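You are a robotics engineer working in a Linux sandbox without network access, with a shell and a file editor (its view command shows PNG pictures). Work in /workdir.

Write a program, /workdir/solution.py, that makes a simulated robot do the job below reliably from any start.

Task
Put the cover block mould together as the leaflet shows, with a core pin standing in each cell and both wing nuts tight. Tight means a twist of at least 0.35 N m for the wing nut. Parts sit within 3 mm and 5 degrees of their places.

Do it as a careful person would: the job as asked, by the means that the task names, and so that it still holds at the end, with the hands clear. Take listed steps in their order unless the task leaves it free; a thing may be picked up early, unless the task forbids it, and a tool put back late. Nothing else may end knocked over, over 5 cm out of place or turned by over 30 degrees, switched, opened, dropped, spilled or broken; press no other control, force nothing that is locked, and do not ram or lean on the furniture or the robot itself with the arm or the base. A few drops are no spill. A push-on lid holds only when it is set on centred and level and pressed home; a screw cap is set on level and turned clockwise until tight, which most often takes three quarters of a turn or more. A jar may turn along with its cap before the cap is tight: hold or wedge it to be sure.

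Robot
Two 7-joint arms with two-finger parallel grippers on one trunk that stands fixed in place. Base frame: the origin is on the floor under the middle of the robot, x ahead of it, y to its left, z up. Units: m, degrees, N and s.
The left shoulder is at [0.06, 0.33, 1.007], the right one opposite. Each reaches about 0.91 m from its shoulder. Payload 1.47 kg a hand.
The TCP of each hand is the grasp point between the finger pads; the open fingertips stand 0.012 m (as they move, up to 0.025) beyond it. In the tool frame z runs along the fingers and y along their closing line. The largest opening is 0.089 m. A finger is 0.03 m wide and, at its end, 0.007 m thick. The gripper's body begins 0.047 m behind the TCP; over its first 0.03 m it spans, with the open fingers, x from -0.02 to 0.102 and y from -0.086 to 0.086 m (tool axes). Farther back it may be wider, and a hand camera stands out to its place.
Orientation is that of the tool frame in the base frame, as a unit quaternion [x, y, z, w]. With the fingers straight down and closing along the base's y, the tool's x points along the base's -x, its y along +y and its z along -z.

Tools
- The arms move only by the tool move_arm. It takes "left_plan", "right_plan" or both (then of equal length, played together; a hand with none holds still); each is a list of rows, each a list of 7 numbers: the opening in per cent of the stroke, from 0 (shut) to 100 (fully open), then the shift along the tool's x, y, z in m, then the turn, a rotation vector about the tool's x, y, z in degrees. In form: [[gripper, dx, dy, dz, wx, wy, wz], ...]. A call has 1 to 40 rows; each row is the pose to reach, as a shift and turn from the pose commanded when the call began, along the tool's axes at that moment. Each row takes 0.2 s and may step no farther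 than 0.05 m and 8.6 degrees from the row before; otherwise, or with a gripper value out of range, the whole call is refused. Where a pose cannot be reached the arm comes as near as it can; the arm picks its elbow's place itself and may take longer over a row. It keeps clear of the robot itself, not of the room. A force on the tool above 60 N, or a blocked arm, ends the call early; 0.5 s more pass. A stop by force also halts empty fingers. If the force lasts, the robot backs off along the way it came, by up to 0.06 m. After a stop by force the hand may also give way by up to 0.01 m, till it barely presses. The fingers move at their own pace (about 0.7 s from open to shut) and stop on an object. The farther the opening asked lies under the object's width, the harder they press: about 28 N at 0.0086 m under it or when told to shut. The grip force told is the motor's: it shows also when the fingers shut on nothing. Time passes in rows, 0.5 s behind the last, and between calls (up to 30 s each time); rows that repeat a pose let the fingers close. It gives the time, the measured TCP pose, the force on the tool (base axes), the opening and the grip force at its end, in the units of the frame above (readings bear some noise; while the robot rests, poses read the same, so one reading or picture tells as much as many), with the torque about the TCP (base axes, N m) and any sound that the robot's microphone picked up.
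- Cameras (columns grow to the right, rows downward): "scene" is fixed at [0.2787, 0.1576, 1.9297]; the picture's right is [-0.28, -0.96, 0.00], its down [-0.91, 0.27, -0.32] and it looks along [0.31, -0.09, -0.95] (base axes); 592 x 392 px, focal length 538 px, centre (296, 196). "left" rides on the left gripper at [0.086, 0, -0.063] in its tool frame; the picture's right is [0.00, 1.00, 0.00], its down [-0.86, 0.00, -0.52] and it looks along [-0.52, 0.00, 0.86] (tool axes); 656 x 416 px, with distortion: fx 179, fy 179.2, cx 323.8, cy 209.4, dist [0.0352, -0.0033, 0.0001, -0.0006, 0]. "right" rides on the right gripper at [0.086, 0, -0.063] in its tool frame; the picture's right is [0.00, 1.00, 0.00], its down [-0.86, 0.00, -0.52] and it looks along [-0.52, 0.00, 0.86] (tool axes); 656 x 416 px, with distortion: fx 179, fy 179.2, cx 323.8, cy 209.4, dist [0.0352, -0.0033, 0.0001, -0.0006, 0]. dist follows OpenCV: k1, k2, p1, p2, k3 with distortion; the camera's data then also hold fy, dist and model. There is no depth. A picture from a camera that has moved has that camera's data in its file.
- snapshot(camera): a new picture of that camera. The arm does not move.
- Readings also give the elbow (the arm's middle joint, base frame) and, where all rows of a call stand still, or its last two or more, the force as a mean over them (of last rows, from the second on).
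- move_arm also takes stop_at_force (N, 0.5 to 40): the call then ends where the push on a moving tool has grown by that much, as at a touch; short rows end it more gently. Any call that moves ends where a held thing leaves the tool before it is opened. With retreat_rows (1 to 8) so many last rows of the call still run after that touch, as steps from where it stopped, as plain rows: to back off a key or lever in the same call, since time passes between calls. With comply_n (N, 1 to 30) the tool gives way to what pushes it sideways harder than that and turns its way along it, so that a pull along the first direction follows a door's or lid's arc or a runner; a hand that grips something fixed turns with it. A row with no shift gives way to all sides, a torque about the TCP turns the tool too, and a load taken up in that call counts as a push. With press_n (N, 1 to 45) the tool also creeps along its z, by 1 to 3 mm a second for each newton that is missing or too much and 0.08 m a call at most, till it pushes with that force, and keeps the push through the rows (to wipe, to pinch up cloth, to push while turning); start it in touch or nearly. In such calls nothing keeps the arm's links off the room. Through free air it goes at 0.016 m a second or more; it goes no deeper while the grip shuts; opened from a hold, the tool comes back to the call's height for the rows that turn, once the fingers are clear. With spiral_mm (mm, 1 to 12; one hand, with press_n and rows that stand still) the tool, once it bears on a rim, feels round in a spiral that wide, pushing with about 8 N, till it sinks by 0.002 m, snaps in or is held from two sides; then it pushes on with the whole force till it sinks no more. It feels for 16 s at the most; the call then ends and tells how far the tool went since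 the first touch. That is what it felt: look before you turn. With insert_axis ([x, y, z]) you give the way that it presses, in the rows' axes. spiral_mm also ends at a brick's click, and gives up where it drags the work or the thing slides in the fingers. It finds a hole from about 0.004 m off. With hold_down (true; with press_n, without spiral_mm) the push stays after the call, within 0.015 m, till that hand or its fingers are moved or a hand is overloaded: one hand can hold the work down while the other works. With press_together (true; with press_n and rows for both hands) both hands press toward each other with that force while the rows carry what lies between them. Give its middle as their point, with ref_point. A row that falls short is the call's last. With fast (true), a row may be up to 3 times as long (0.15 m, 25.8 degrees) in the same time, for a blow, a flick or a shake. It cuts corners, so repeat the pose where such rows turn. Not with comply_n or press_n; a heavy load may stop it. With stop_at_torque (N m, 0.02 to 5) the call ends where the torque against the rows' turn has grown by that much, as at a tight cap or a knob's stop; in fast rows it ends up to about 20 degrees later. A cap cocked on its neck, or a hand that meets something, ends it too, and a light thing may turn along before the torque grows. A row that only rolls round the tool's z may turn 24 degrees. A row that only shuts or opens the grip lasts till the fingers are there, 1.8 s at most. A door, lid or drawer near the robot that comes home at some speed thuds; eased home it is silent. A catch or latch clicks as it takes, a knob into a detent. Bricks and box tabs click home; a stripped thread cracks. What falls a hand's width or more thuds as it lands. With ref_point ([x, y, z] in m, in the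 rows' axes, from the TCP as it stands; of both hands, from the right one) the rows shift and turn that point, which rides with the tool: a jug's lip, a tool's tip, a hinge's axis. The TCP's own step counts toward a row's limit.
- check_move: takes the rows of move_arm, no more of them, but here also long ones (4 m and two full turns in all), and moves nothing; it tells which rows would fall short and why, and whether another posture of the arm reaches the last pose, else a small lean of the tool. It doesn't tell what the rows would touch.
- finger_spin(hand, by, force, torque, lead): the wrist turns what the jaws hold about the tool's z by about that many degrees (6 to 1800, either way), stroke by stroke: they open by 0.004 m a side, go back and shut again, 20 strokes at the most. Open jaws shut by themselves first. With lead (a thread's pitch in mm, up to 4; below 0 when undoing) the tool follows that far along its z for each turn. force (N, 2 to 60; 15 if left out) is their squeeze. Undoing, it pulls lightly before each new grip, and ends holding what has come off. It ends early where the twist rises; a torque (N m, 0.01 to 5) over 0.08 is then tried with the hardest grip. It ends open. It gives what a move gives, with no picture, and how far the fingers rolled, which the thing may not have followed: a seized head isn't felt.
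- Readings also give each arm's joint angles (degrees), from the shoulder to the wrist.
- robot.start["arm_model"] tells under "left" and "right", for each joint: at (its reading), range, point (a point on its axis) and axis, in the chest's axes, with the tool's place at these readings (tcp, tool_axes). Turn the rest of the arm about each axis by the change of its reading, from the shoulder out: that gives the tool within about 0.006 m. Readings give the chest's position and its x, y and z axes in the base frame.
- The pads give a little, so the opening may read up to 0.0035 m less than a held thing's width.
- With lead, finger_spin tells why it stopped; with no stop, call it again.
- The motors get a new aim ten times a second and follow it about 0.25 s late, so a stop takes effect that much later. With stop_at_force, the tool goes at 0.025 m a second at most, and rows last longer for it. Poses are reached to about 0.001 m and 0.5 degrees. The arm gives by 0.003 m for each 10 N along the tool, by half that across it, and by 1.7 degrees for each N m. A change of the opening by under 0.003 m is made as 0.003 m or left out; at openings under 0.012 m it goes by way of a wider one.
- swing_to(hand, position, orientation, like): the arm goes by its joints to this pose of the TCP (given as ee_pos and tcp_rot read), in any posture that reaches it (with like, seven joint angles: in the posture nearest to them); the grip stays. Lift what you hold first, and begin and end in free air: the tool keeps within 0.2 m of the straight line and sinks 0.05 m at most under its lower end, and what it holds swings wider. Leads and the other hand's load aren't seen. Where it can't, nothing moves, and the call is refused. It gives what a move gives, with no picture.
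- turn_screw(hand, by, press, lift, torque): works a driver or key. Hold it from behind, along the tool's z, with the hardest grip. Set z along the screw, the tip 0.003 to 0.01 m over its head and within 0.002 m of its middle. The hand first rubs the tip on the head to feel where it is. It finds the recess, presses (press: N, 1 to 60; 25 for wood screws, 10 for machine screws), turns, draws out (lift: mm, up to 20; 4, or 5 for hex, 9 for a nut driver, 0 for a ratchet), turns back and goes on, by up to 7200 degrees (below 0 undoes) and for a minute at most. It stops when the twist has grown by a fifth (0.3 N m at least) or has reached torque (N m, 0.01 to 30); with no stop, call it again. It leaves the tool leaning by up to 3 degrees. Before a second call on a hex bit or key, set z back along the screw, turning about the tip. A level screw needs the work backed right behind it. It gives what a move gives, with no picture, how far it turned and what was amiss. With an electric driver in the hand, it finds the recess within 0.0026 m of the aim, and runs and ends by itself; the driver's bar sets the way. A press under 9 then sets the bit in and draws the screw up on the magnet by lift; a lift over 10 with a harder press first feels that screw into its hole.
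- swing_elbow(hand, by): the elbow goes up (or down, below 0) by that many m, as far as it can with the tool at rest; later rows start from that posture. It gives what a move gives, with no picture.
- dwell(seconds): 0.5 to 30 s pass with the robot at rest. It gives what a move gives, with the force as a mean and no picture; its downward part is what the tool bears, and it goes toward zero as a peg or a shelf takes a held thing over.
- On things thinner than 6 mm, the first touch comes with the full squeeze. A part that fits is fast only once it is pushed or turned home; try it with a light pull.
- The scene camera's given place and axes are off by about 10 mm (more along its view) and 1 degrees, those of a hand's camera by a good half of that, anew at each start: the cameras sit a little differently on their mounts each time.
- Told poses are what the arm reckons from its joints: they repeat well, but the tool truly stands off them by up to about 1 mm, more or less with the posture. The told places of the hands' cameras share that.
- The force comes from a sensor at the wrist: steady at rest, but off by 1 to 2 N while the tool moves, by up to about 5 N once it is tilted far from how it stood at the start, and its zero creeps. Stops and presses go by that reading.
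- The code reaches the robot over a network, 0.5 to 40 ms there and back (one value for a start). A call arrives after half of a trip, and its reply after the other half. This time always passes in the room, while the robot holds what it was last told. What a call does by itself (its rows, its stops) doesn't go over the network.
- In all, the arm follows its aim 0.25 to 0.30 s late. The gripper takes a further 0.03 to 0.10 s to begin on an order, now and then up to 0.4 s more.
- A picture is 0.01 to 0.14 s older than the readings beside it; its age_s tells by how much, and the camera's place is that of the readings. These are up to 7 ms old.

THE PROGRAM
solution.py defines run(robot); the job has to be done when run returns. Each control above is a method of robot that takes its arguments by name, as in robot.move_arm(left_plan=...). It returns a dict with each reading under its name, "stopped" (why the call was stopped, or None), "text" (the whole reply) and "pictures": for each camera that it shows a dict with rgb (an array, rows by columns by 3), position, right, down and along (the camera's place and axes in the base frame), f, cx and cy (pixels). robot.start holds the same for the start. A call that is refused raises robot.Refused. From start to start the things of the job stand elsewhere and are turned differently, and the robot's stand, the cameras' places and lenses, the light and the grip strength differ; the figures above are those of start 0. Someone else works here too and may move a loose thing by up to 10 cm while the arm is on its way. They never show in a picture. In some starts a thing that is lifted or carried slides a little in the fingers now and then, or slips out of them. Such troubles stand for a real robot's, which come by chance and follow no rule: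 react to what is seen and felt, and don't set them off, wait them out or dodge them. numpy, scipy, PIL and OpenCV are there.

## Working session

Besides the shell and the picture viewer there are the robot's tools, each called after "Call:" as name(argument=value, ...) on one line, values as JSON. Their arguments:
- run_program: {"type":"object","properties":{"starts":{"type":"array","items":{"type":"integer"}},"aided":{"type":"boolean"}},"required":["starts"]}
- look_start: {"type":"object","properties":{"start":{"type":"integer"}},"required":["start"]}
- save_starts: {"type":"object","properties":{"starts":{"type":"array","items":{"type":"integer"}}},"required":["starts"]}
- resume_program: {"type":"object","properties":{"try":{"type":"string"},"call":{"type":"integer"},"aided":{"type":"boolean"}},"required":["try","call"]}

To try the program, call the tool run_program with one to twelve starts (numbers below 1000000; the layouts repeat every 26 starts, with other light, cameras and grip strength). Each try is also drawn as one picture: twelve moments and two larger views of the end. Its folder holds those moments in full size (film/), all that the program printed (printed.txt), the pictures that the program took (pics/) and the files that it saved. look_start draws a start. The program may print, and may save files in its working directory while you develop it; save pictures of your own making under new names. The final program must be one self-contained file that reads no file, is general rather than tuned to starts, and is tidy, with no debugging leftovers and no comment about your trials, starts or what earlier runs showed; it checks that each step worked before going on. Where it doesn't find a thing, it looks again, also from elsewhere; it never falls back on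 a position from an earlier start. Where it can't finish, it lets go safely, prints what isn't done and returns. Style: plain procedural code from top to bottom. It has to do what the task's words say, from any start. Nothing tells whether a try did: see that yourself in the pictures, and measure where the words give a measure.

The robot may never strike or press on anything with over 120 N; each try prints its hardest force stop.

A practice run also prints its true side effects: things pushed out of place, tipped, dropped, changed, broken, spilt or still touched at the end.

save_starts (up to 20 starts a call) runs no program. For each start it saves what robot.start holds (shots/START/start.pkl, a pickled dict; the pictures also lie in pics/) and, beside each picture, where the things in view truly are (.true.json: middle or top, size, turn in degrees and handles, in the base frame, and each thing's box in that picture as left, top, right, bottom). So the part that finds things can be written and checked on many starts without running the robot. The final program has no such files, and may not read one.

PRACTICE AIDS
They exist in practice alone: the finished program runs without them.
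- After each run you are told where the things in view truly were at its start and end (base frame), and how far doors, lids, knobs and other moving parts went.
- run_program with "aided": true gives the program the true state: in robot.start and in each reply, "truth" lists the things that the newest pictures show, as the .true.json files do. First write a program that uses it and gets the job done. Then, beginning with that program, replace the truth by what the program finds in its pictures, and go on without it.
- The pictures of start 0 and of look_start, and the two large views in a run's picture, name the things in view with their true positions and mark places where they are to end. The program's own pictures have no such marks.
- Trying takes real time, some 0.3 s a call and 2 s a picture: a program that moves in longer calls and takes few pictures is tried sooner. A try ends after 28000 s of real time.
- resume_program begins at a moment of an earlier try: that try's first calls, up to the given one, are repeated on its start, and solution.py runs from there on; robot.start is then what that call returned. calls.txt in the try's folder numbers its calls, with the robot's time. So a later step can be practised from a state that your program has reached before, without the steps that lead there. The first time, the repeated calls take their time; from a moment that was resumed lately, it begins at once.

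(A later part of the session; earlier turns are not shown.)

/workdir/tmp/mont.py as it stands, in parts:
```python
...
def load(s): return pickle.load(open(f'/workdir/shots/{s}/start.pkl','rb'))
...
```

View /workdir/tmp/a.png

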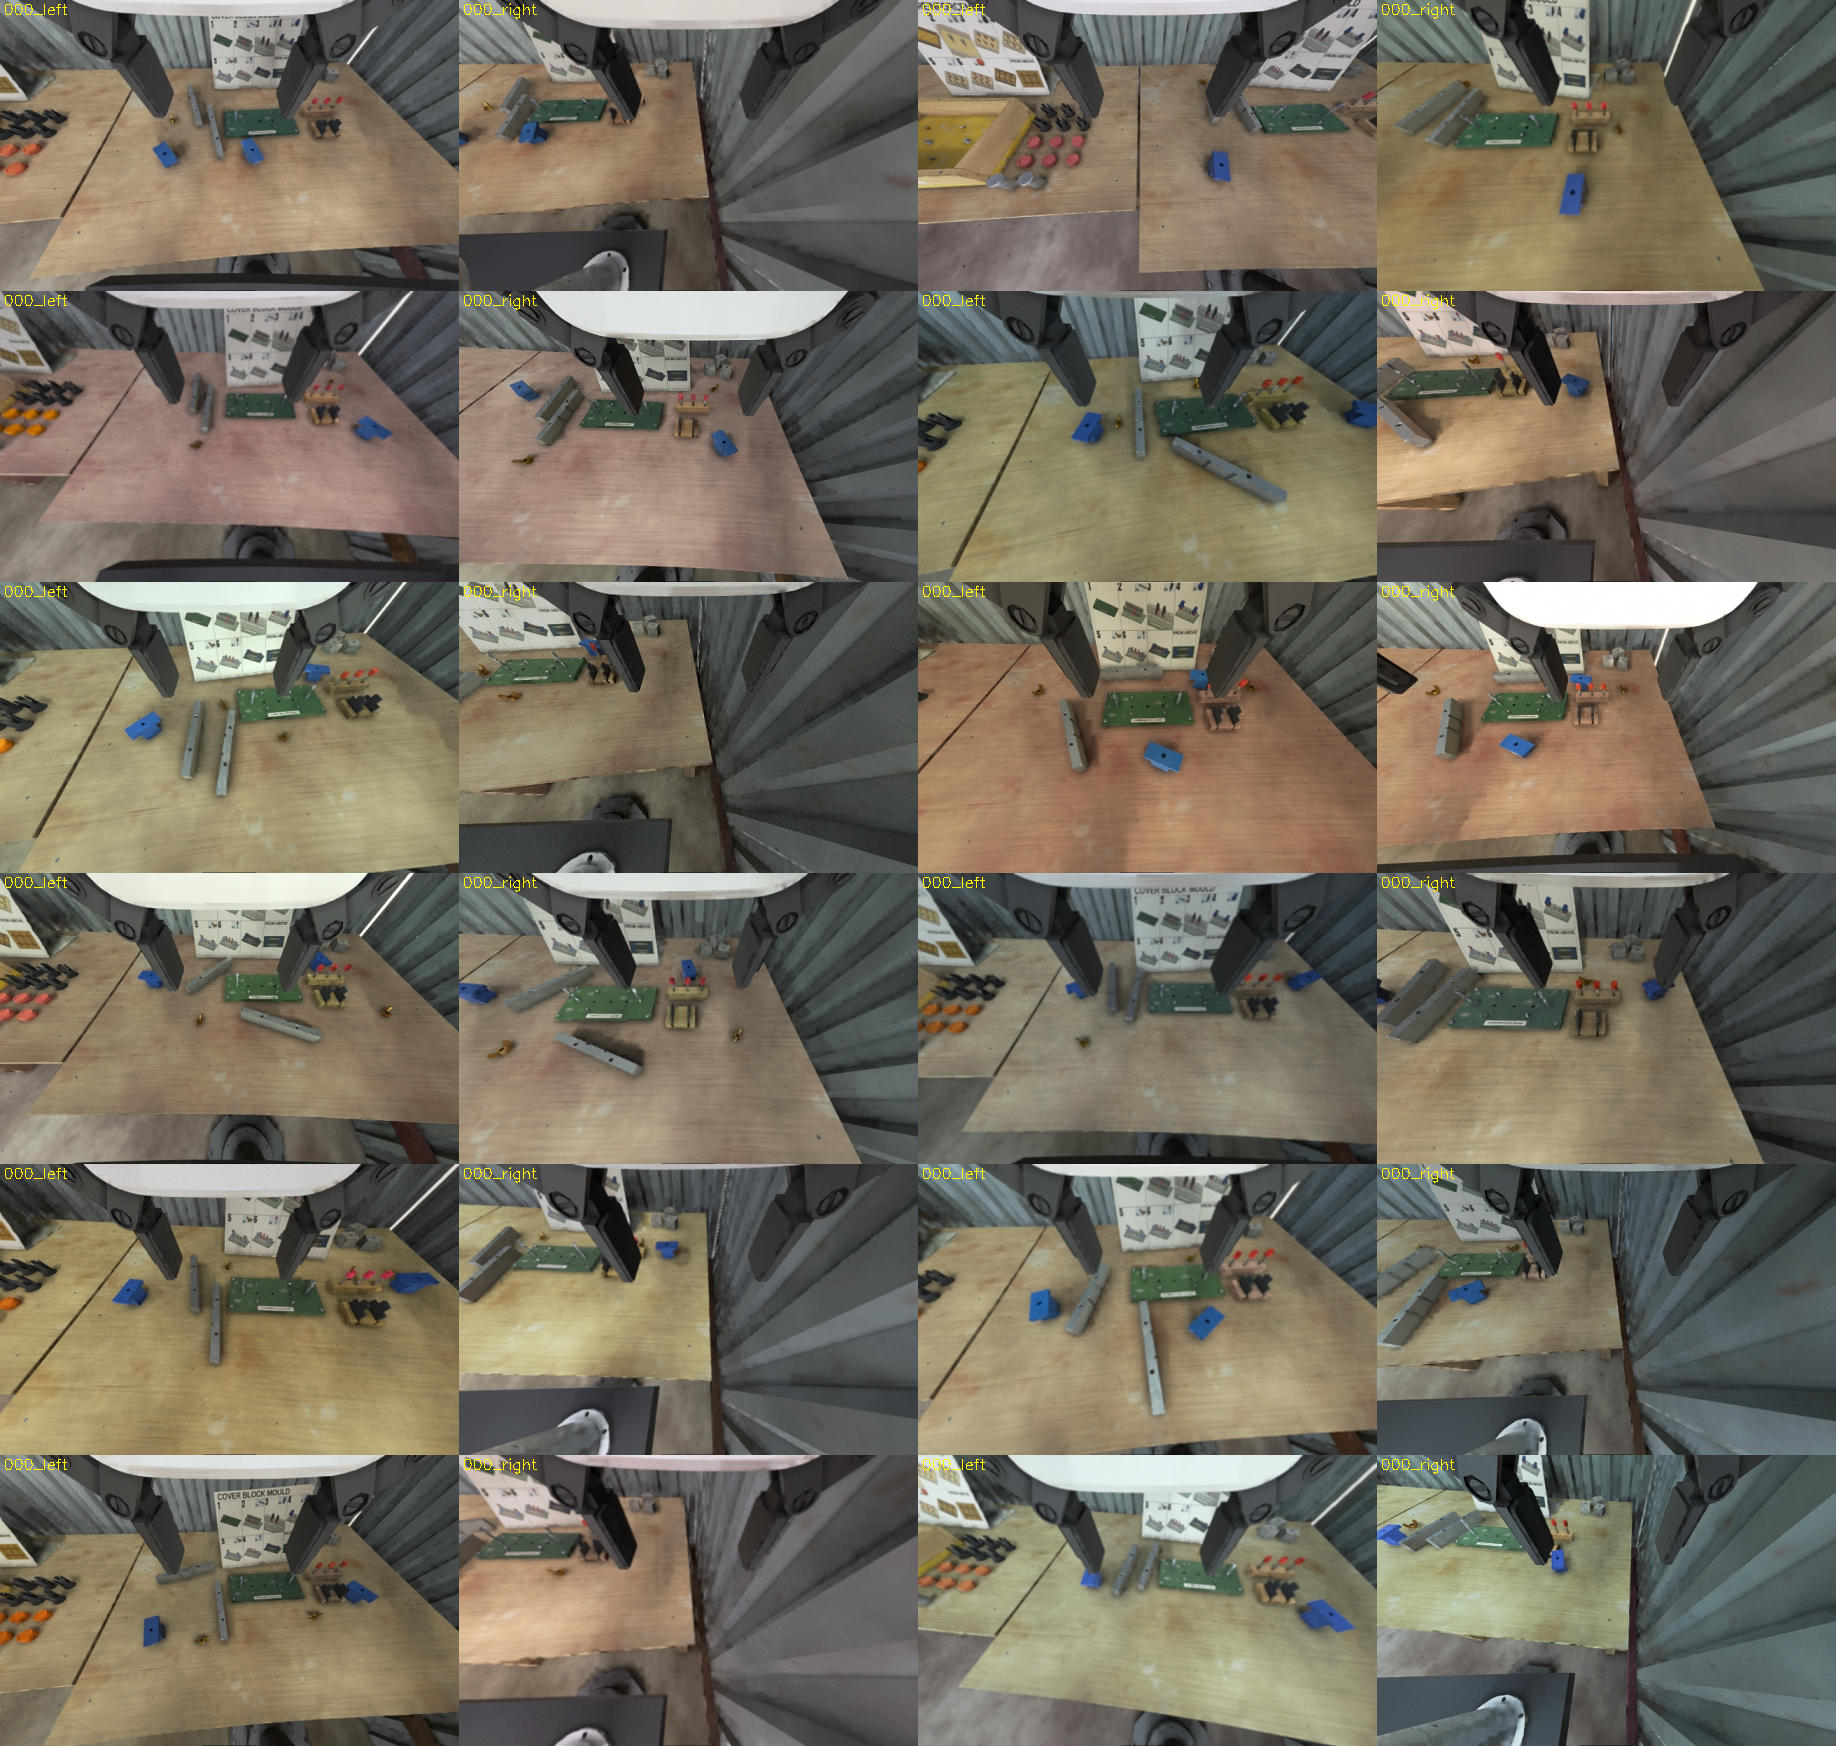

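```bash
cd /workdir; python3 - <<'E'
import pickle,cv2,numpy as np
for s in range(26):
    d=pickle.load(open(f'/workdir/shots/{s}/start.pkl','rb'))
    o=[]
    for c in ['left','right']:
        g=cv2.cvtColor(d['pictures'][c]['rgb'],cv2.COLOR_RGB2GRAY).astype(np.float32)
        m=lambda g:np.hypot(cv2.Sobel(g,5,1,0),cv2.Sobel(g,5,0,1))
        o.append(round(float(np.percentile(m(g),99.7)/np.percentile(m(cv2.GaussianBlur(g,(0,0),2)),99.7)),2))
    print(s,o,end='; ')
ims=[]
for s,b in [(9,(300,0,500,150)),(22,(280,0,580,225)),(20,(440,0,592,170)),(18,(0,0,260,195))]:
    im=cv2.imread(f'/workdir/shots/{s}/pics/000_scene.png')[b[1]:b[3],b[0]:b[2]]
    ims.append(cv2.resize(im,None,fx=450/im.shape[0],fy=450/im.shape[0],interpolation=cv2.INTER_CUBIC)[:450])
cv2.imwrite('/workdir/tmp/a.png',np.hstack(ims))
E
pip list 2>/dev/null | head -40
```

```text
0 [1.58, 2.72]; 1 [2.35, 2.06]; 2 [2.52, 2.07]; 3 [1.8, 2.38]; 4 [2.34, 2.35]; 5 [2.5, 2.6]; 6 [2.86, 2.16]; 7 [2.29, 2.24]; 8 [1.85, 2.41]; 9 [2.21, 2.0]; 10 [1.85, 2.51]; 11 [2.42, 1.77]; 12 [1.87, 2.43]; 13 [3.33, 2.09]; 14 [2.9, 2.33]; 15 [1.8, 2.33]; 16 [2.16, 2.02]; 17 [2.37, 2.43]; 18 [2.21, 1.92]; 19 [2.51, 2.38]; 20 [2.77, 2.47]; 21 [2.23, 2.34]; 22 [2.08, 2.64]; 23 [2.46, 2.11]; 24 [2.27, 2.28]; 25 [1.94, 2.81]; 
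```

View /workdir/tmp/a.png

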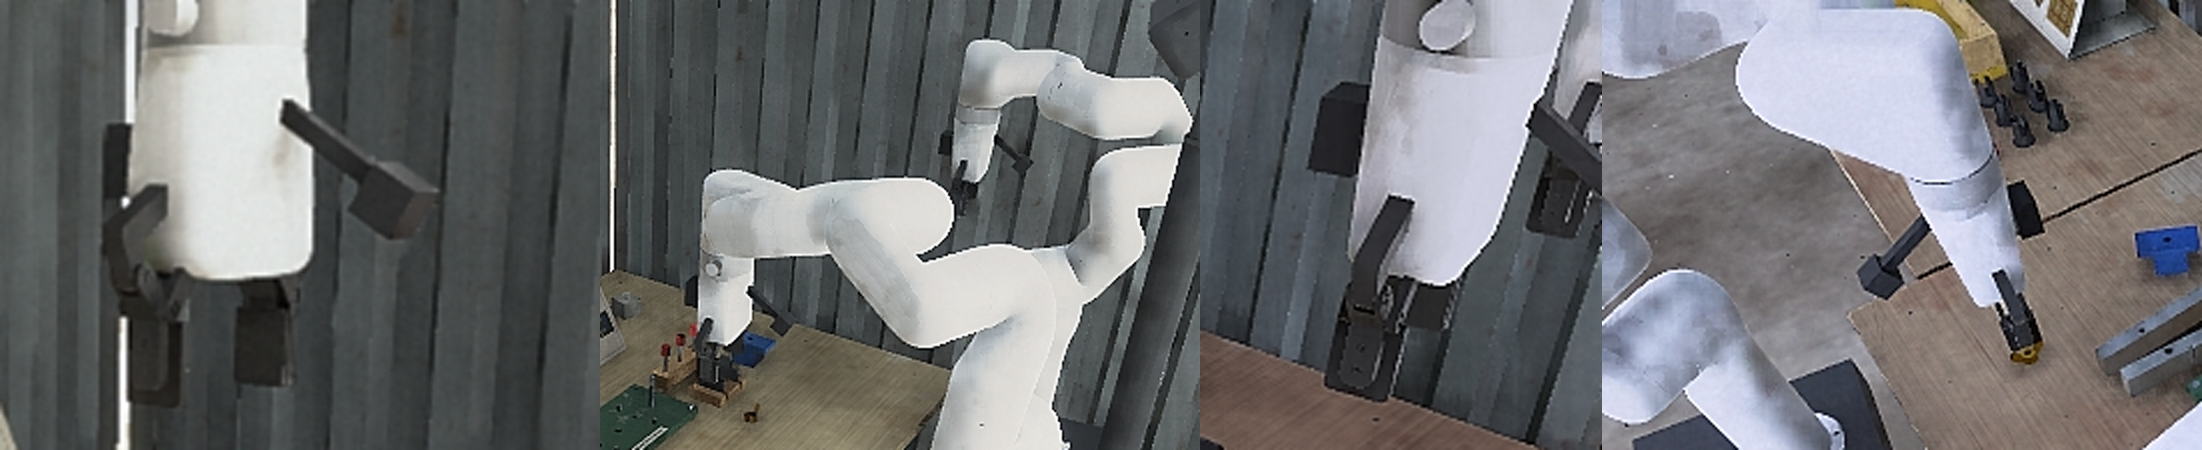

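```bash
cd /workdir; cat > dev/lib0.py <<'E'
import numpy as np, pickle, time, cv2
from scipy.spatial.transform import Rotation as Rot
S={}
def wrap(a): return (a+180.)%360.-180.
def tool_rot(heading, lean=(0,0)):
    return Rot.from_rotvec([lean[0],lean[1],0],degrees=True)*Rot.from_euler('z',heading,degrees=True)*Rot.from_quat([1,0,0,0])
def shoulder(h): return np.array([0.06,0.33 if h=='left' else -0.33,1.007])
def azim(h,p):
    d=np.array(p)[:2]-shoulder(h)[:2]; return np.degrees(np.arctan2(d[1],d[0]))
def pose(h):
    r=S['r']; return np.array(r[h+'_ee_pos']),Rot.from_quat(r[h+'_tcp_rot'])
def split(R):
    z=R.apply([0,0,1]); ax=np.cross([0,0,-1],z); s=np.linalg.norm(ax)
    lean=ax/max(s,1e-9)*np.degrees(np.arctan2(s,-z[2]))
    x=(Rot.from_rotvec(-lean,degrees=True)*R).apply([1,0,0])
    return np.degrees(np.arctan2(x[1],x[0])),lean[:2]
def lean_to(direction,deg):
    "fingers point toward direction by deg"
    a=np.radians(direction); return (deg*np.sin(a),-deg*np.cos(a))
def call(name,**kw):
    t=time.time()
    r=getattr(S['robot'],name)(**kw)
    if 'time_s' in r: S['r']=r
    return r
def rows_for(h,poses,g):
    p0,R0=pose(h)
    return [[float(g),*map(float,R0.inv().apply(p-p0)),*map(float,(R0.inv()*R).as_rotvec(degrees=True))] for p,R in poses]
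def show(h,tag,p=None,R=None):
    r=S['r']; p1,R1=pose(h)
    e='' if p is None else f"err {np.round((p1-p)*1000,1)} {np.round((R1*R.inv()).as_rotvec(degrees=True),1)}"
    print(tag,h,p1,e,r['stopped'],'F',r[h+'_force'],'M',r[h+'_moment'],'gap',r[h+'_finger_gap'],r[h+'_gripper_force'],'j',np.round(r[h+'_joint angles']).astype(int),'t',r['time_s'])
def go(h,p,heading,lean=(0,0),g=None,step=0.04,still=1,**kw):
    if g is None: g=S.get('g'+h,100)
    S['g'+h]=g
    p=np.array(p,float); lean=np.array(lean,float)
    p0,R0=pose(h); h0,l0=split(R0)
    j7=S['r'][h+'_joint angles'][6]
    c0=azim(h,p0)+(j7 if h=='left' else -j7); h0=c0+wrap(h0-c0)
    c1=azim(h,p); h1=c1+wrap(heading-c1)
    if abs(h0+wrap(heading-h0)-c1)<190: h1=h0+wrap(heading-h0)
    n=int(max(1,np.ceil(np.linalg.norm(p-p0)/step),np.ceil((abs(h1-h0)+np.linalg.norm(lean-l0))/8)))
    path=[(p0+(p-p0)*k/n,tool_rot(h0+(h1-h0)*k/n,l0+(lean-l0)*k/n)) for k in range(1,n+1)]
    path+=[path[-1]]*still
    m=20 if abs(h1-h0)>150 else 40
    for i in range(0,len(path),m):
        r=call('move_arm',**{h+'_plan':rows_for(h,path[i:i+m],g)},**kw)
        if r['stopped']: break
    show(h,'go',p,tool_rot(heading,lean))
    return r
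SH=[]
def snap(c,tag=''):
    r=S['robot'].snapshot(camera=c)
    v=dict(r['pictures'][c]); v.update(tag=tag,hand=c,truth=r.get('truth'))
    if c!='scene':
        v.update(tcp=S['r'][c+'_ee_pos'],quat=S['r'][c+'_tcp_rot'],gap=S['r'][c+'_finger_gap'],joints=S['r'][c+'_joint angles'])
    SH.append(v)
    return v
def dump():
    pickle.dump(SH,open('shots.pkl','wb'))
def things(name):
    return [t for t in S['robot'].start['truth'] if t['name']==name]
E
cat dev/lib0.py > solution.py; cat >> solution.py <<'E'
def run(robot):
    S['robot']=robot; S['r']=robot.start
    pins=things('core pin'); s=things('mould side')[0]['size'][0]/0.25
    zt=things('mould side')[0]['foot_top_z'][0]
    a=pins[0]['yaw']; u=np.array([np.cos(np.radians(a)),np.sin(np.radians(a)),0]); v=np.array([-u[1],u[0],0])
    pc=np.mean([p['centre'] for p in pins],0); pc[2]=zt
    B=pc-0.255*s*u-0.045*v
    Z=np.array([0,0,1.])
    print('B',B,s)
    for h,sg in [('left',1),('right',-1)]:
        o='right' if h=='left' else 'left'
        go(o,[0.33,-0.40*sg,1.02],90*sg)
        az=azim(h,B)
        go(h,B+0.22*Z-0.08*v,az-sg*150); snap(h,'cal')
        for dh,z,off,ln in [(-150,0.13,(0,0),(0,0)),(-90,0.13,(0,0),(0,0)),(-90,0.16,(0,0),lean_to(az-sg*90,20)),(-90,0.17,(0,0),lean_to(az-sg*90,-25)),(0,0.13,(-0.04,0),(0,0)),(0,0.13,(0.0,0),lean_to(az,30)),(90,0.13,(0,0),(0,0)),(90,0.17,(0,0),lean_to(az+sg*90,-25)),(160,0.11,(0,0),(0,0))]:
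            go(h,B+z*Z+[off[0],off[1],0],az+sg*dh,ln); snap(h,'cal')
        for k in range(4):
            go(h,B+0.11*Z,az+sg*160)
        go(h,B+0.14*Z,a+180*(sg>0))
        go(h,B+0.065*Z+sg*0.03*u,a+180*(sg>0),g=50); snap(h,'close')
        go(h,B+0.065*Z+sg*0.06*u,a+180*(sg>0),g=100); snap(h,'close')
        go(h,B+0.16*Z,a+180*(sg>0))
        for t in robot.start['truth']:
            c=np.array(t['centre'])
            if (c[1]>0)!=(sg>0) or t['name'] in('leaflet','concrete cover block'): continue
            if np.linalg.norm((c-shoulder(h))[:2])>0.70: continue
            top=t['foot_top_z'][1]
            hs=sorted([azim(h,c)+wrap(t['yaw']+k*90-azim(h,c)) for k in range(4)],key=lambda x:-abs(x-azim(h,c)))
            hs=sorted([x for x in hs if abs(x-azim(h,c))<172][:3 if t['name'] not in('core pin','divider plate') else 2])
            go(h,[c[0],c[1],zt+0.16],hs[0])
            for x in hs:
                go(h,[c[0],c[1],top+0.025],x); snap(h,t['name'])
            go(h,[c[0],c[1],zt+0.16],hs[-1])
        go(h,[0.42,0.25*sg,zt+0.2],90*sg)
        for g in [100,50,20,0]:
            go(h,[0.42,0.25*sg,zt+0.2],90*sg,g=g,still=4); snap(h,'fing')
    dump()
E
```

```text
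(no output)
```

Call:
run_program(starts=[13,25], aided=true)

```text
start 13: the program ran to its end; ended at 221 s after 147 calls; force stops 0; side effects: none; picture: runs/005_start13/film.png
truly, at the start (base frame, m): mould side middle [0.779, 0.189, 0.758], turned 104.0 degrees; divider plate middle [0.653, -0.184, 0.775], turned -82.0 degrees; end block middle [0.618, 0.42, 0.763], turned -91.0 degrees; mould side middle [0.444, 0.146, 0.758], turned -130.0 degrees; divider plate middle [0.66, -0.235, 0.775], turned -82.0 degrees; end block middle [0.496, -0.278, 0.763], turned -64.0 degrees; core pin middle [0.751, -0.164, 0.783], turned -82.0 degrees; core pin middle [0.759, -0.215, 0.783], turned -82.0 degrees; core pin middle [0.766, -0.266, 0.783], turned -82.0 degrees; wing nut middle [0.73, 0.403, 0.751], turned -81.0 degrees; wing nut middle [0.714, -0.361, 0.751], turned 30.0 degrees
truly, at the end (base frame, m): mould side middle [0.779, 0.189, 0.758], turned 104.0 degrees; divider plate middle [0.653, -0.184, 0.775], turned -82.0 degrees; end block middle [0.618, 0.42, 0.763], turned -91.0 degrees; mould side middle [0.444, 0.146, 0.758], turned -130.0 degrees; divider plate middle [0.66, -0.235, 0.775], turned -82.0 degrees; end block middle [0.496, -0.278, 0.763], turned -64.0 degrees; core pin middle [0.751, -0.164, 0.783], turned -82.0 degrees; core pin middle [0.759, -0.215, 0.783], turned -82.0 degrees; core pin middle [0.766, -0.266, 0.783], turned -82.0 degrees; wing nut middle [0.73, 0.403, 0.751], turned -81.0 degrees; wing nut middle [0.666, -0.406, 0.751], turned 28.0 degrees
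1, 0.01] gap 0.0887 0.0 j [ -5  -1  12 130   0  51 161] t 176.2
go right [ 0.496  -0.2779  0.8137] err [ 0.   0.1 -0.3] [ 0.1 -0.1 -0.2] None F [-0.2, 0.0, 0.0] M [-0.01, -0.03, 0.0] gap 0.0887 0.1 j [ -5   9  12 135  -3  37 163] t 177.6
go right [ 0.4964 -0.2776  0.814 ] err [ 0.4  0.4 -0. ] [-0.1  0.1  0.1] None F [-0.3, -0.1, -0.3] M [0.01, -0.05, 0.01] gap 0.0887 0.0 j [-16  10  23 134  -6  37  75] t 180.7
go right [ 0.4963 -0.2775  0.8139] err [ 0.3  0.5 -0.1] [-0.1  0.2 -0.2] None F [-0.2, 0.0, 0.0] M [0.0, -0.03, 0.0] gap 0.0887 0.0 j [-38  12  44 134 -14  38 -98] t 186.6
go right [ 0.4955 -0.278   0.8982] err [-0.5  0.   0.2] [ 0.3  0.1 -0. ] None F [0.0, -0.2, -0.2] M [0.03, -0.02, 0.0] gap 0.0887 0.1 j [ -41   -1   47  130    2   51 -110] t 188.0
go right [ 0.7143 -0.3604  0.8981] err [0.3 0.6 0.1] [-0.1 -0.3  0.4] None F [-0.2, -0.1, 0.0] M [0.01, -0.03, 0.0] gap 0.0887 0.0 j [ -5  41   4  70  -3  69 148] t 196.1
go right [ 0.7137 -0.3612  0.7892] err [-0.3 -0.2  0.2] [-0.2  0.2  0.1] None F [-0.4, -0.2, 0.2] M [0.03, -0.06, -0.01] gap 0.0887 0.1 j [ -6  48   5  76  -4  56 150] t 197.6
go right [ 0.7137 -0.361   0.789 ] err [-0.3  0.   0. ] [-0.  -0.3  0.1] None F [-0.1, -0.2, -0.1] M [0.02, -0.01, 0.0] gap 0.0887 0.1 j [-18  50  21  76 -19  57  67] t 200.8
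go right [ 0.7142 -0.361   0.7882] err [ 0.2  0.  -0.8] [ 0.1  0.4 -0.2] None F [-0.1, -0.2, 0.1] M [0.04, -0.01, 0.0] gap 0.0887 0.1 j [ -34   61   51   73  -47   67 -100] t 206.7
go right [ 0.7136 -0.3609  0.8986] err [-0.4  0.1  0.6] [0.  0.  0.3] None F [0.1, -0.2, 0.0] M [0.03, 0.01, -0.01] gap 0.0887 0.0 j [ -33   53   54   68  -41   78 -104] t 208.1
go right [ 0.4202 -0.2496  0.9384] err [0.2 0.4 0.4] [0.2 0.  0.1] None F [0.2, -0.6, 0.2] M [0.06, 0.02, 0.0] gap 0.0887 0.0 j [-44 -29  52 138  25  63  81] t 214.8
go right [ 0.4199 -0.2499  0.9389] err [-0.1  0.1  0.9] [-0.   0.2  0.1] None F [0.0, -0.3, 0.0] M [0.04, 0.0, 0.0] gap 0.0887 0.0 j [-44 -29  52 138  25  63  81] t 216.3
go right [ 0.4201 -0.25    0.9376] err [ 0.1  0.  -0.4] [-0.   0.2  0.1] None F [0.0, -0.3, 0.4] M [0.04, 0.0, 0.01] gap 0.044 0.0 j [-44 -29  52 139  25  63  81] t 217.9
go right [ 0.4201 -0.25    0.9376] err [ 0.1  0.  -0.4] [-0.   0.2  0.1] None F [0.0, -0.3, 0.2] M [0.05, -0.01, 0.0] gap 0.018 0.0 j [-44 -29  52 138  25  63  81] t 219.4
go right [ 0.4196 -0.2504  0.9382] err [-0.4 -0.4  0.2] [-0.1 -0.6  0.2] None F [-0.1, 0.0, 0.1] M [-0.01, -0.02, 0.0] gap 0.0 22.7 j [-44 -30  51 139  26  62  81] t 221.0

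start 25: the program ran to its end; ended at 287 s after 178 calls; force stops 0; side effects: none; picture: runs/005_start25/film.png
truly, at the start (base frame, m): mould side middle [0.557, 0.16, 0.76], turned 16.0 degrees; divider plate middle [0.558, -0.246, 0.777], turned -94.0 degrees; end block middle [0.516, 0.383, 0.765], turned -159.0 degrees; mould side middle [0.695, 0.247, 0.76], turned -6.0 degrees; divider plate middle [0.555, -0.298, 0.777], turned -94.0 degrees; end block middle [0.532, -0.436, 0.765], turned -55.0 degrees; core pin middle [0.658, -0.247, 0.785], turned -94.0 degrees; core pin middle [0.655, -0.298, 0.785], turned -94.0 degrees; core pin middle [0.652, -0.35, 0.785], turned -94.0 degrees; wing nut middle [0.655, 0.333, 0.752], turned 171.0 degrees; wing nut middle [0.423, -0.09, 0.752], turned 121.0 degrees
truly, at the end (base frame, m): mould side middle [0.557, 0.16, 0.76], turned 16.0 degrees; divider plate middle [0.558, -0.246, 0.777], turned -94.0 degrees; end block middle [0.516, 0.383, 0.765], turned -159.0 degrees; mould side middle [0.695, 0.247, 0.76], turned -6.0 degrees; divider plate middle [0.555, -0.298, 0.777], turned -94.0 degrees; end block middle [0.532, -0.436, 0.765], turned -55.0 degrees; core pin middle [0.658, -0.247, 0.785], turned -94.0 degrees; core pin middle [0.655, -0.298, 0.785], turned -94.0 degrees; core pin middle [0.652, -0.35, 0.785], turned -94.0 degrees; wing nut middle [0.655, 0.333, 0.752], turned 171.0 degrees; wing nut middle [0.423, -0.09, 0.752], turned 121.0 degrees
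None F [0.2, 0.2, -0.2] M [-0.02, 0.01, 0.0] gap 0.0888 0.1 j [ -3  28   7  91  -4  61 -80] t 245.3
go right [ 0.6525 -0.3503  0.8991] err [ 0.5 -0.3  0.1] [0.  0.2 0.4] None F [0.0, 0.2, -0.1] M [-0.02, 0.0, 0.0] gap 0.0888 0.1 j [ 16  29 -22  92  12  62  84] t 251.3
go right [ 0.6519 -0.3497  0.8486] err [-0.1  0.3 -0.4] [ 0.  -0.  -0.1] None F [0.2, 0.3, 0.2] M [-0.04, 0.01, 0.0] gap 0.0888 0.1 j [ 15  32 -21  95  13  55  84] t 252.5
go right [ 0.6522 -0.3501  0.8482] err [ 0.2 -0.1 -0.8] [ 0.4 -0.1  0.1] None F [0.3, 0.1, 0.0] M [0.01, 0.04, 0.0] gap 0.0888 0.0 j [-12  31  12  96  -7  54 -84] t 258.5
go right [ 0.6519 -0.35    0.9001] err [-0.1  0.   1.1] [-0.  -0.2  0. ] None F [0.2, 0.1, -0.2] M [-0.01, 0.01, 0.01] gap 0.0888 0.0 j [-12  27  12  92  -6  61 -84] t 259.8
go right [ 0.4227 -0.0898  0.8985] err [-0.3  0.2 -0.5] [ 0.1  0.1 -0.1] None F [0.3, 0.3, -0.1] M [-0.03, 0.03, 0.0] gap 0.0888 0.0 j [ 17  -2  17 131   1  51  92] t 264.4
go right [ 0.4229 -0.09    0.7897] err [-0.1  0.  -0.3] [-0.   0.2  0. ] None F [0.1, 0.3, 0.0] M [-0.03, 0.02, 0.01] gap 0.0888 0.3 j [ 18  12  16 136  -6  33  97] t 265.8
go right [ 0.4234 -0.09    0.7904] err [0.4 0.  0.4] [-0.1 -0.   0.2] None F [0.1, 0.5, 0.0] M [-0.05, 0.02, 0.0] gap 0.0888 0.0 j [  6  13  27 136 -11  33  10] t 269.0
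go right [ 0.4233 -0.0903  0.7896] err [ 0.3 -0.3 -0.4] [ 0.1 -0.2 -0.2] None F [0.1, 0.3, 0.0] M [-0.01, 0.02, 0.0] gap 0.0888 0.0 j [ -7  15  39 136 -17  33 -75] t 272.2
go right [ 0.4228 -0.0894  0.8994] err [-0.2  0.6  0.4] [0.  0.3 0.1] None F [0.2, -0.1, -0.3] M [0.04, 0.02, 0.0] gap 0.0888 0.0 j [-11  -2  44 130   2  51 -89] t 273.7
go right [ 0.4198 -0.2511  0.9396] err [-0.2 -1.1  0.6] [ 0.3 -0.3  0.3] None F [0.2, 0.5, 0.0] M [-0.06, 0.01, 0.0] gap 0.0888 0.1 j [-42 -28  49 139  24  62  82] t 280.5
go right [ 0.4202 -0.2496  0.9384] err [ 0.2  0.4 -0.6] [ 0.2  0.2 -0.2] None F [0.1, 0.4, 0.1] M [-0.04, 0.01, 0.01] gap 0.0888 0.1 j [-42 -28  50 139  24  62  83] t 282.1
go right [ 0.4199 -0.2498  0.939 ] err [-0.1  0.2 -0. ] [-0.3 -0.  -0.2] None F [0.1, 0.3, -0.1] M [-0.04, 0.01, 0.0] gap 0.0441 0.1 j [-42 -28  50 139  24  62  83] t 283.7
go right [ 0.42   -0.2499  0.9391] err [0.  0.1 0.1] [0.2 0.2 0.3] None F [0.1, 0.3, 0.2] M [-0.03, 0.01, 0.0] gap 0.0181 0.0 j [-42 -28  50 139  24  62  82] t 285.4
go right [ 0.4199 -0.2498  0.9391] err [-0.1  0.2  0.1] [-0.3 -0.  -0.2] None F [-0.1, 0.3, -0.1] M [-0.03, -0.01, 0.0] gap 0.0 22.8 j [-42 -28  50 139  24  62  83] t 287.0
```

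```bash
cd /workdir; ls runs; du -sh runs/*; df -h . | tail -1
```

```text
004_start0
005_start13
005_start25
29M	runs/004_start0
66M	runs/005_start13
72M	runs/005_start25
/dev/vda        252G  1.7G   80G   2% /
```

```bash
cd /workdir; head -22 runs/005_start13/printed.txt | sed 's/None F.*gap//' ; cat > dev/pk.py <<'E'
import cv2,numpy as np,sys,pickle
# pk.py run out cols scale crop(x0,y0,x1,y1|-) idx...   (rotated by 180)
run,out,cols,sc,crop=sys.argv[1:6]; cols=int(cols); sc=float(sc)
V=pickle.load(open(f'/workdir/runs/{run}/shots.pkl','rb'))
if len(sys.argv)==6: print([(i,v['hand'][0],v['tag']) for i,v in enumerate(V)]); sys.exit()
ims=[]
for i in map(int,sys.argv[6:]):
    im=V[i]['rgb'][:,:,::-1]
    if V[i]['hand']!='scene': im=im[::-1,::-1]
    if crop!='-':
        x0,y0,x1,y1=map(int,crop.split(',')); im=im[y0:y1,x0:x1]
    im=cv2.resize(im.copy(),None,fx=sc,fy=sc,interpolation=cv2.INTER_CUBIC if sc>1 else cv2.INTER_AREA)
    cv2.putText(im,f"{i} {V[i]['hand']} {V[i].get('tag','')}",(3,14),0,0.5,(0,255,255),1); ims.append(im)
H=max(i.shape[0] for i in ims);W=max(i.shape[1] for i in ims)
ims=[cv2.copyMakeBorder(i,0,H-i.shape[0],0,W-i.shape[1],0) for i in ims]
while len(ims)%cols: ims.append(ims[0]*0)
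cv2.imwrite(out,np.vstack([np.hstack(ims[i:i+cols]) for i in range(0,len(ims),cols)]))
E
python3 dev/pk.py 005_start13 x 1 1 -; python3 dev/pk.py 005_start25 x 1 1 -; python3 dev/pk.py 005_start13 tmp/a.png 1 2.6 0,40,656,416 10 11
```

```text
B [0.67733785 0.04034623 0.738     ] 1.036
go right [ 0.3302 -0.4002  1.0196] err [ 0.2 -0.2 -0.4] [0.1 0.1 0. ]  0.0887 0.1 j [ 38 -52 -36 141 -28  87 -74] t 8.1
go left [0.5975 0.0287 0.9577] err [-0.6 -0.5 -0.3] [-0.1  0.1 -0. ]  0.0887 0.1 j [  46   32  -24   78   13   73 -153] t 10.6
go left [0.6774 0.0411 0.867 ] err [ 0.1  0.8 -1. ] [ 0.5  0.  -0. ]  0.0887 0.0 j [  37   52  -22   59   18   72 -158] t 12.2
go left [0.6773 0.0402 0.8691] err [-0.  -0.1  1.1] [-0.1 -0.1 -0. ]  0.0887 0.1 j [  42   54  -32   59   26   74 -101] t 14.6
go left [0.6778 0.0401 0.898 ] err [ 0.5 -0.2  0. ] [-0.1 -0.1  0.2]  0.0887 0.0 j [  29   53  -22   53   38   82 -108] t 15.9
go left [0.6779 0.0406 0.9081] err [0.6 0.3 0.1] [-0.1  0.3  0.1]  0.0887 0.0 j [ 52  58 -42  52  10  79 -91] t 17.9
go left [0.6371 0.0405 0.8678] err [-0.2  0.2 -0.2] [ 0.   0.  -0.2]  0.0887 0.1 j [ 58  51 -49  75  38  71 -18] t 21.7
go left [0.6765 0.0409 0.8682] err [-0.8  0.6  0.2] [ 0.1 -0.3 -0.3]  0.0887 0.0 j [ 64  41 -45 100  58  27 -38] t 23.2
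go left [0.6776 0.04   0.8677] err [ 0.3 -0.3 -0.3] [0.1 0.2 0.1]  0.0887 0.0 j [ 51  62 -56  56  48  81  72] t 27.2
go left [0.678  0.0406 0.9083] err [0.7 0.3 0.3] [-0.1 -0.4  0.2]  0.0887 0.1 j [ 36  58 -44  50  60  92  67] t 28.8
go left [0.6767 0.0402 0.8478] err [-0.6 -0.1 -0.2] [-0.3  0.4 -0.1]  0.0887 0.0 j [ 54  67 -63  58  56  82 138] t 31.9
go left [0.6773 0.0404 0.848 ] err [-0.   0.1  0. ] [ 0.   0.  -0.1]  0.0887 0.1 j [ 54  67 -63  59  56  82 138] t 32.9
go left [0.6772 0.0403 0.8478] err [-0.1 -0.  -0.2] [0.  0.  0.4]  0.0887 0.1 j [ 54  67 -63  59  56  82 139] t 33.9
go left [0.6771 0.0402 0.849 ] err [-0.2 -0.1  1. ] [ 0.   0.  -0.1]  0.0887 0.0 j [ 54  67 -63  59  56  82 138] t 34.8
go left [0.678  0.041  0.8468] err [ 0.7  0.7 -1.2] [ 0.   0.  -0.1]  0.0887 0.1 j [ 54  67 -63  58  56  82 138] t 35.8
go left [0.6769 0.0393 0.8788] err [-0.4 -1.   0.8] [0.3 0.  0.4]  0.0887 0.0 j [ 52  63 -59  56  50  83 105] t 37.5
go left [0.6815 0.0107 0.8026] err [-0.   0.1 -0.4] [-0.1 -0.2 -0.1]  0.045 0.1 j [ 51  71 -57  52  54  78 106] t 38.9
go left [ 0.6859 -0.019   0.8024] err [ 0.2  0.1 -0.6] [ 0.1  0.4 -0.1]  0.0883 0.1 j [ 44  77 -55  34  53  83 114] t 39.8
go left [0.6771 0.0403 0.8989] err [-0.2 -0.   0.9] [-0.2 -0.3  0. ]  0.0887 0.0 j [ 51  61 -58  55  48  84 105] t 41.2
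go left [0.6186 0.4203 0.8982] err [0.6 0.3 0.2] [-0.1  0.1 -0.1]  0.0887 0.0 j [  27   28  -43   99   22   61 -114] t 47.4
go left [0.6174 0.4203 0.8142] err [-0.6  0.3  0.2] [ 0.2 -0.   0. ]  0.0883 0.1 j [  25   35  -39  104   28   51 -118] t 48.8
[(0, 'l', 'cal'), (1, 'l', 'cal'), (2, 'l', 'cal'), (3, 'l', 'cal'), (4, 'l', 'cal'), (5, 'l', 'cal'), (6, 'l', 'cal'), (7, 'l', 'cal'), (8, 'l', 'cal'), (9, 'l', 'cal'), (10, 'l', 'close'), (11, 'l', 'close'), (12, 'l', 'end block'), (13, 'l', 'end block'), (14, 'l', 'end block'), (15, 'l', 'mould side'), (16, 'l', 'mould side'), (17, 'l', 'mould side'), (18, 'l', 'wing nut'), (19, 'l', 'wing nut'), (20, 'l', 'wing nut'), (21, 'l', 'fing'), (22, 'l', 'fing'), (23, 'l', 'fing'), (24, 'l', 'fing'), (25, 'r', 'cal'), (26, 'r', 'cal'), (27, 'r', 'cal'), (28, 'r', 'cal'), (29, 'r', 'cal'), (30, 'r', 'cal'), (31, 'r', 'cal'), (32, 'r', 'cal'), (33, 'r', 'cal'), (34, 'r', 'cal'), (35, 'r', 'close'), (36, 'r', 'close'), (37, 'r', 'divider plate'), (38, 'r', 'divider plate'), (39, 'r', 'divider plate'), (40, 'r', 'divider plate'), (41, 'r', 'end block'), (42, 'r', 'end block'), (43, 'r', 'end block'), (44, 'r', 'wing nut'), (45, 'r', 'wing nut'), (46, 'r', 'wing nut'), (47, 'r', 'fing'), (48, 'r', 'fing'), (49, 'r', 'fing'), (50, 'r', 'fing')]
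[(0, 'l', 'cal'), (1, 'l', 'cal'), (2, 'l', 'cal'), (3, 'l', 'cal'), (4, 'l', 'cal'), (5, 'l', 'cal'), (6, 'l', 'cal'), (7, 'l', 'cal'), (8, 'l', 'cal'), (9, 'l', 'cal'), (10, 'l', 'close'), (11, 'l', 'close'), (12, 'l', 'mould side'), (13, 'l', 'mould side'), (14, 'l', 'mould side'), (15, 'l', 'end block'), (16, 'l', 'end block'), (17, 'l', 'end block'), (18, 'l', 'mould side'), (19, 'l', 'mould side'), (20, 'l', 'mould side'), (21, 'l', 'wing nut'), (22, 'l', 'wing nut'), (23, 'l', 'wing nut'), (24, 'l', 'fing'), (25, 'l', 'fing'), (26, 'l', 'fing'), (27, 'l', 'fing'), (28, 'r', 'cal'), (29, 'r', 'cal'), (30, 'r', 'cal'), (31, 'r', 'cal'), (32, 'r', 'cal'), (33, 'r', 'cal'), (34, 'r', 'cal'), (35, 'r', 'cal'), (36, 'r', 'cal'), (37, 'r', 'cal'), (38, 'r', 'close'), (39, 'r', 'close'), (40, 'r', 'divider plate'), (41, 'r', 'divider plate'), (42, 'r', 'divider plate'), (43, 'r', 'divider plate'), (44, 'r', 'end block'), (45, 'r', 'end block'), (46, 'r', 'end block'), (47, 'r', 'core pin'), (48, 'r', 'core pin'), (49, 'r', 'core pin'), (50, 'r', 'core pin'), (51, 'r', 'core pin'), (52, 'r', 'core pin'), (53, 'r', 'wing nut'), (54, 'r', 'wing nut'), (55, 'r', 'wing nut'), (56, 'r', 'fing'), (57, 'r', 'fing'), (58, 'r', 'fing'), (59, 'r', 'fing')]
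```

View /workdir/tmp/a.png

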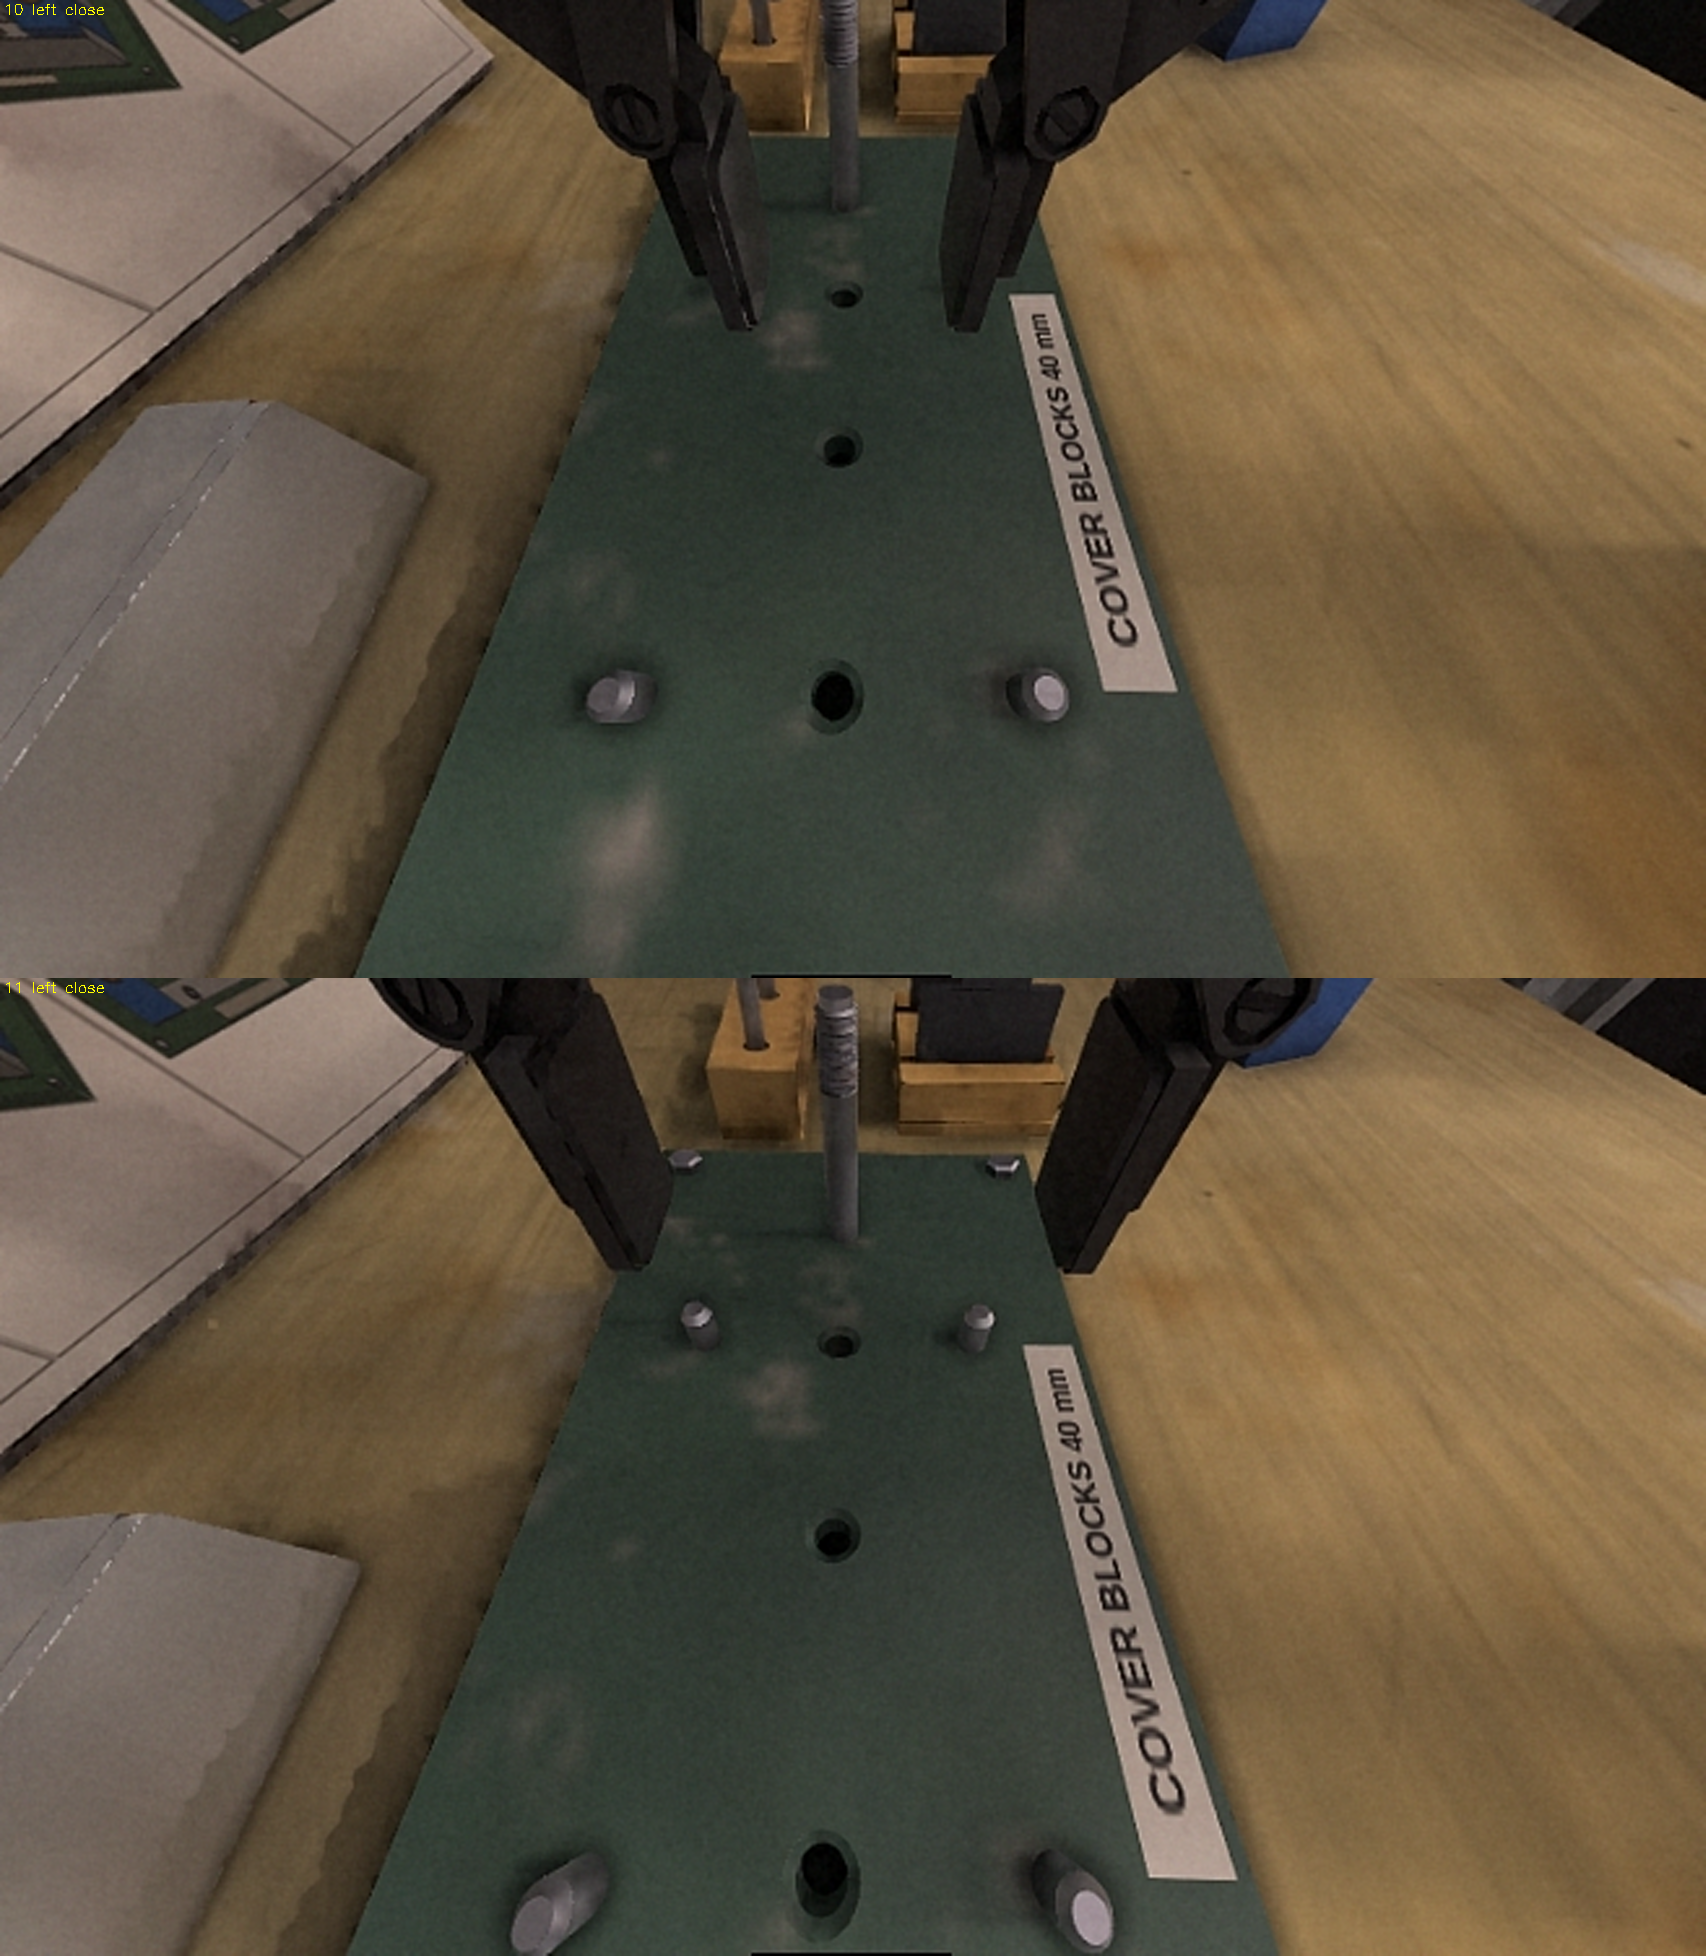

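```bash
cd /workdir; python3 dev/pk.py 005_start13 tmp/a.png 3 5 270,120,390,230 18 19 20;python3 dev/pk.py 005_start25 tmp/b.png 3 5 270,120,390,230 53 54 55;  python3 dev/pk.py 005_start25 tmp/c.png 3 3 230,90,430,270 40 41 44 45 47 48; python3 - <<'E'
import cv2,numpy as np
cv2.imwrite('/workdir/tmp/a.png',np.vstack([cv2.imread(f'/workdir/tmp/{c}.png') for c in 'abc']))
E
python3 dev/pk.py 005_start13 tmp/b.png 2 2.2 110,40,550,416 15 16
```

```text
(no output)
```

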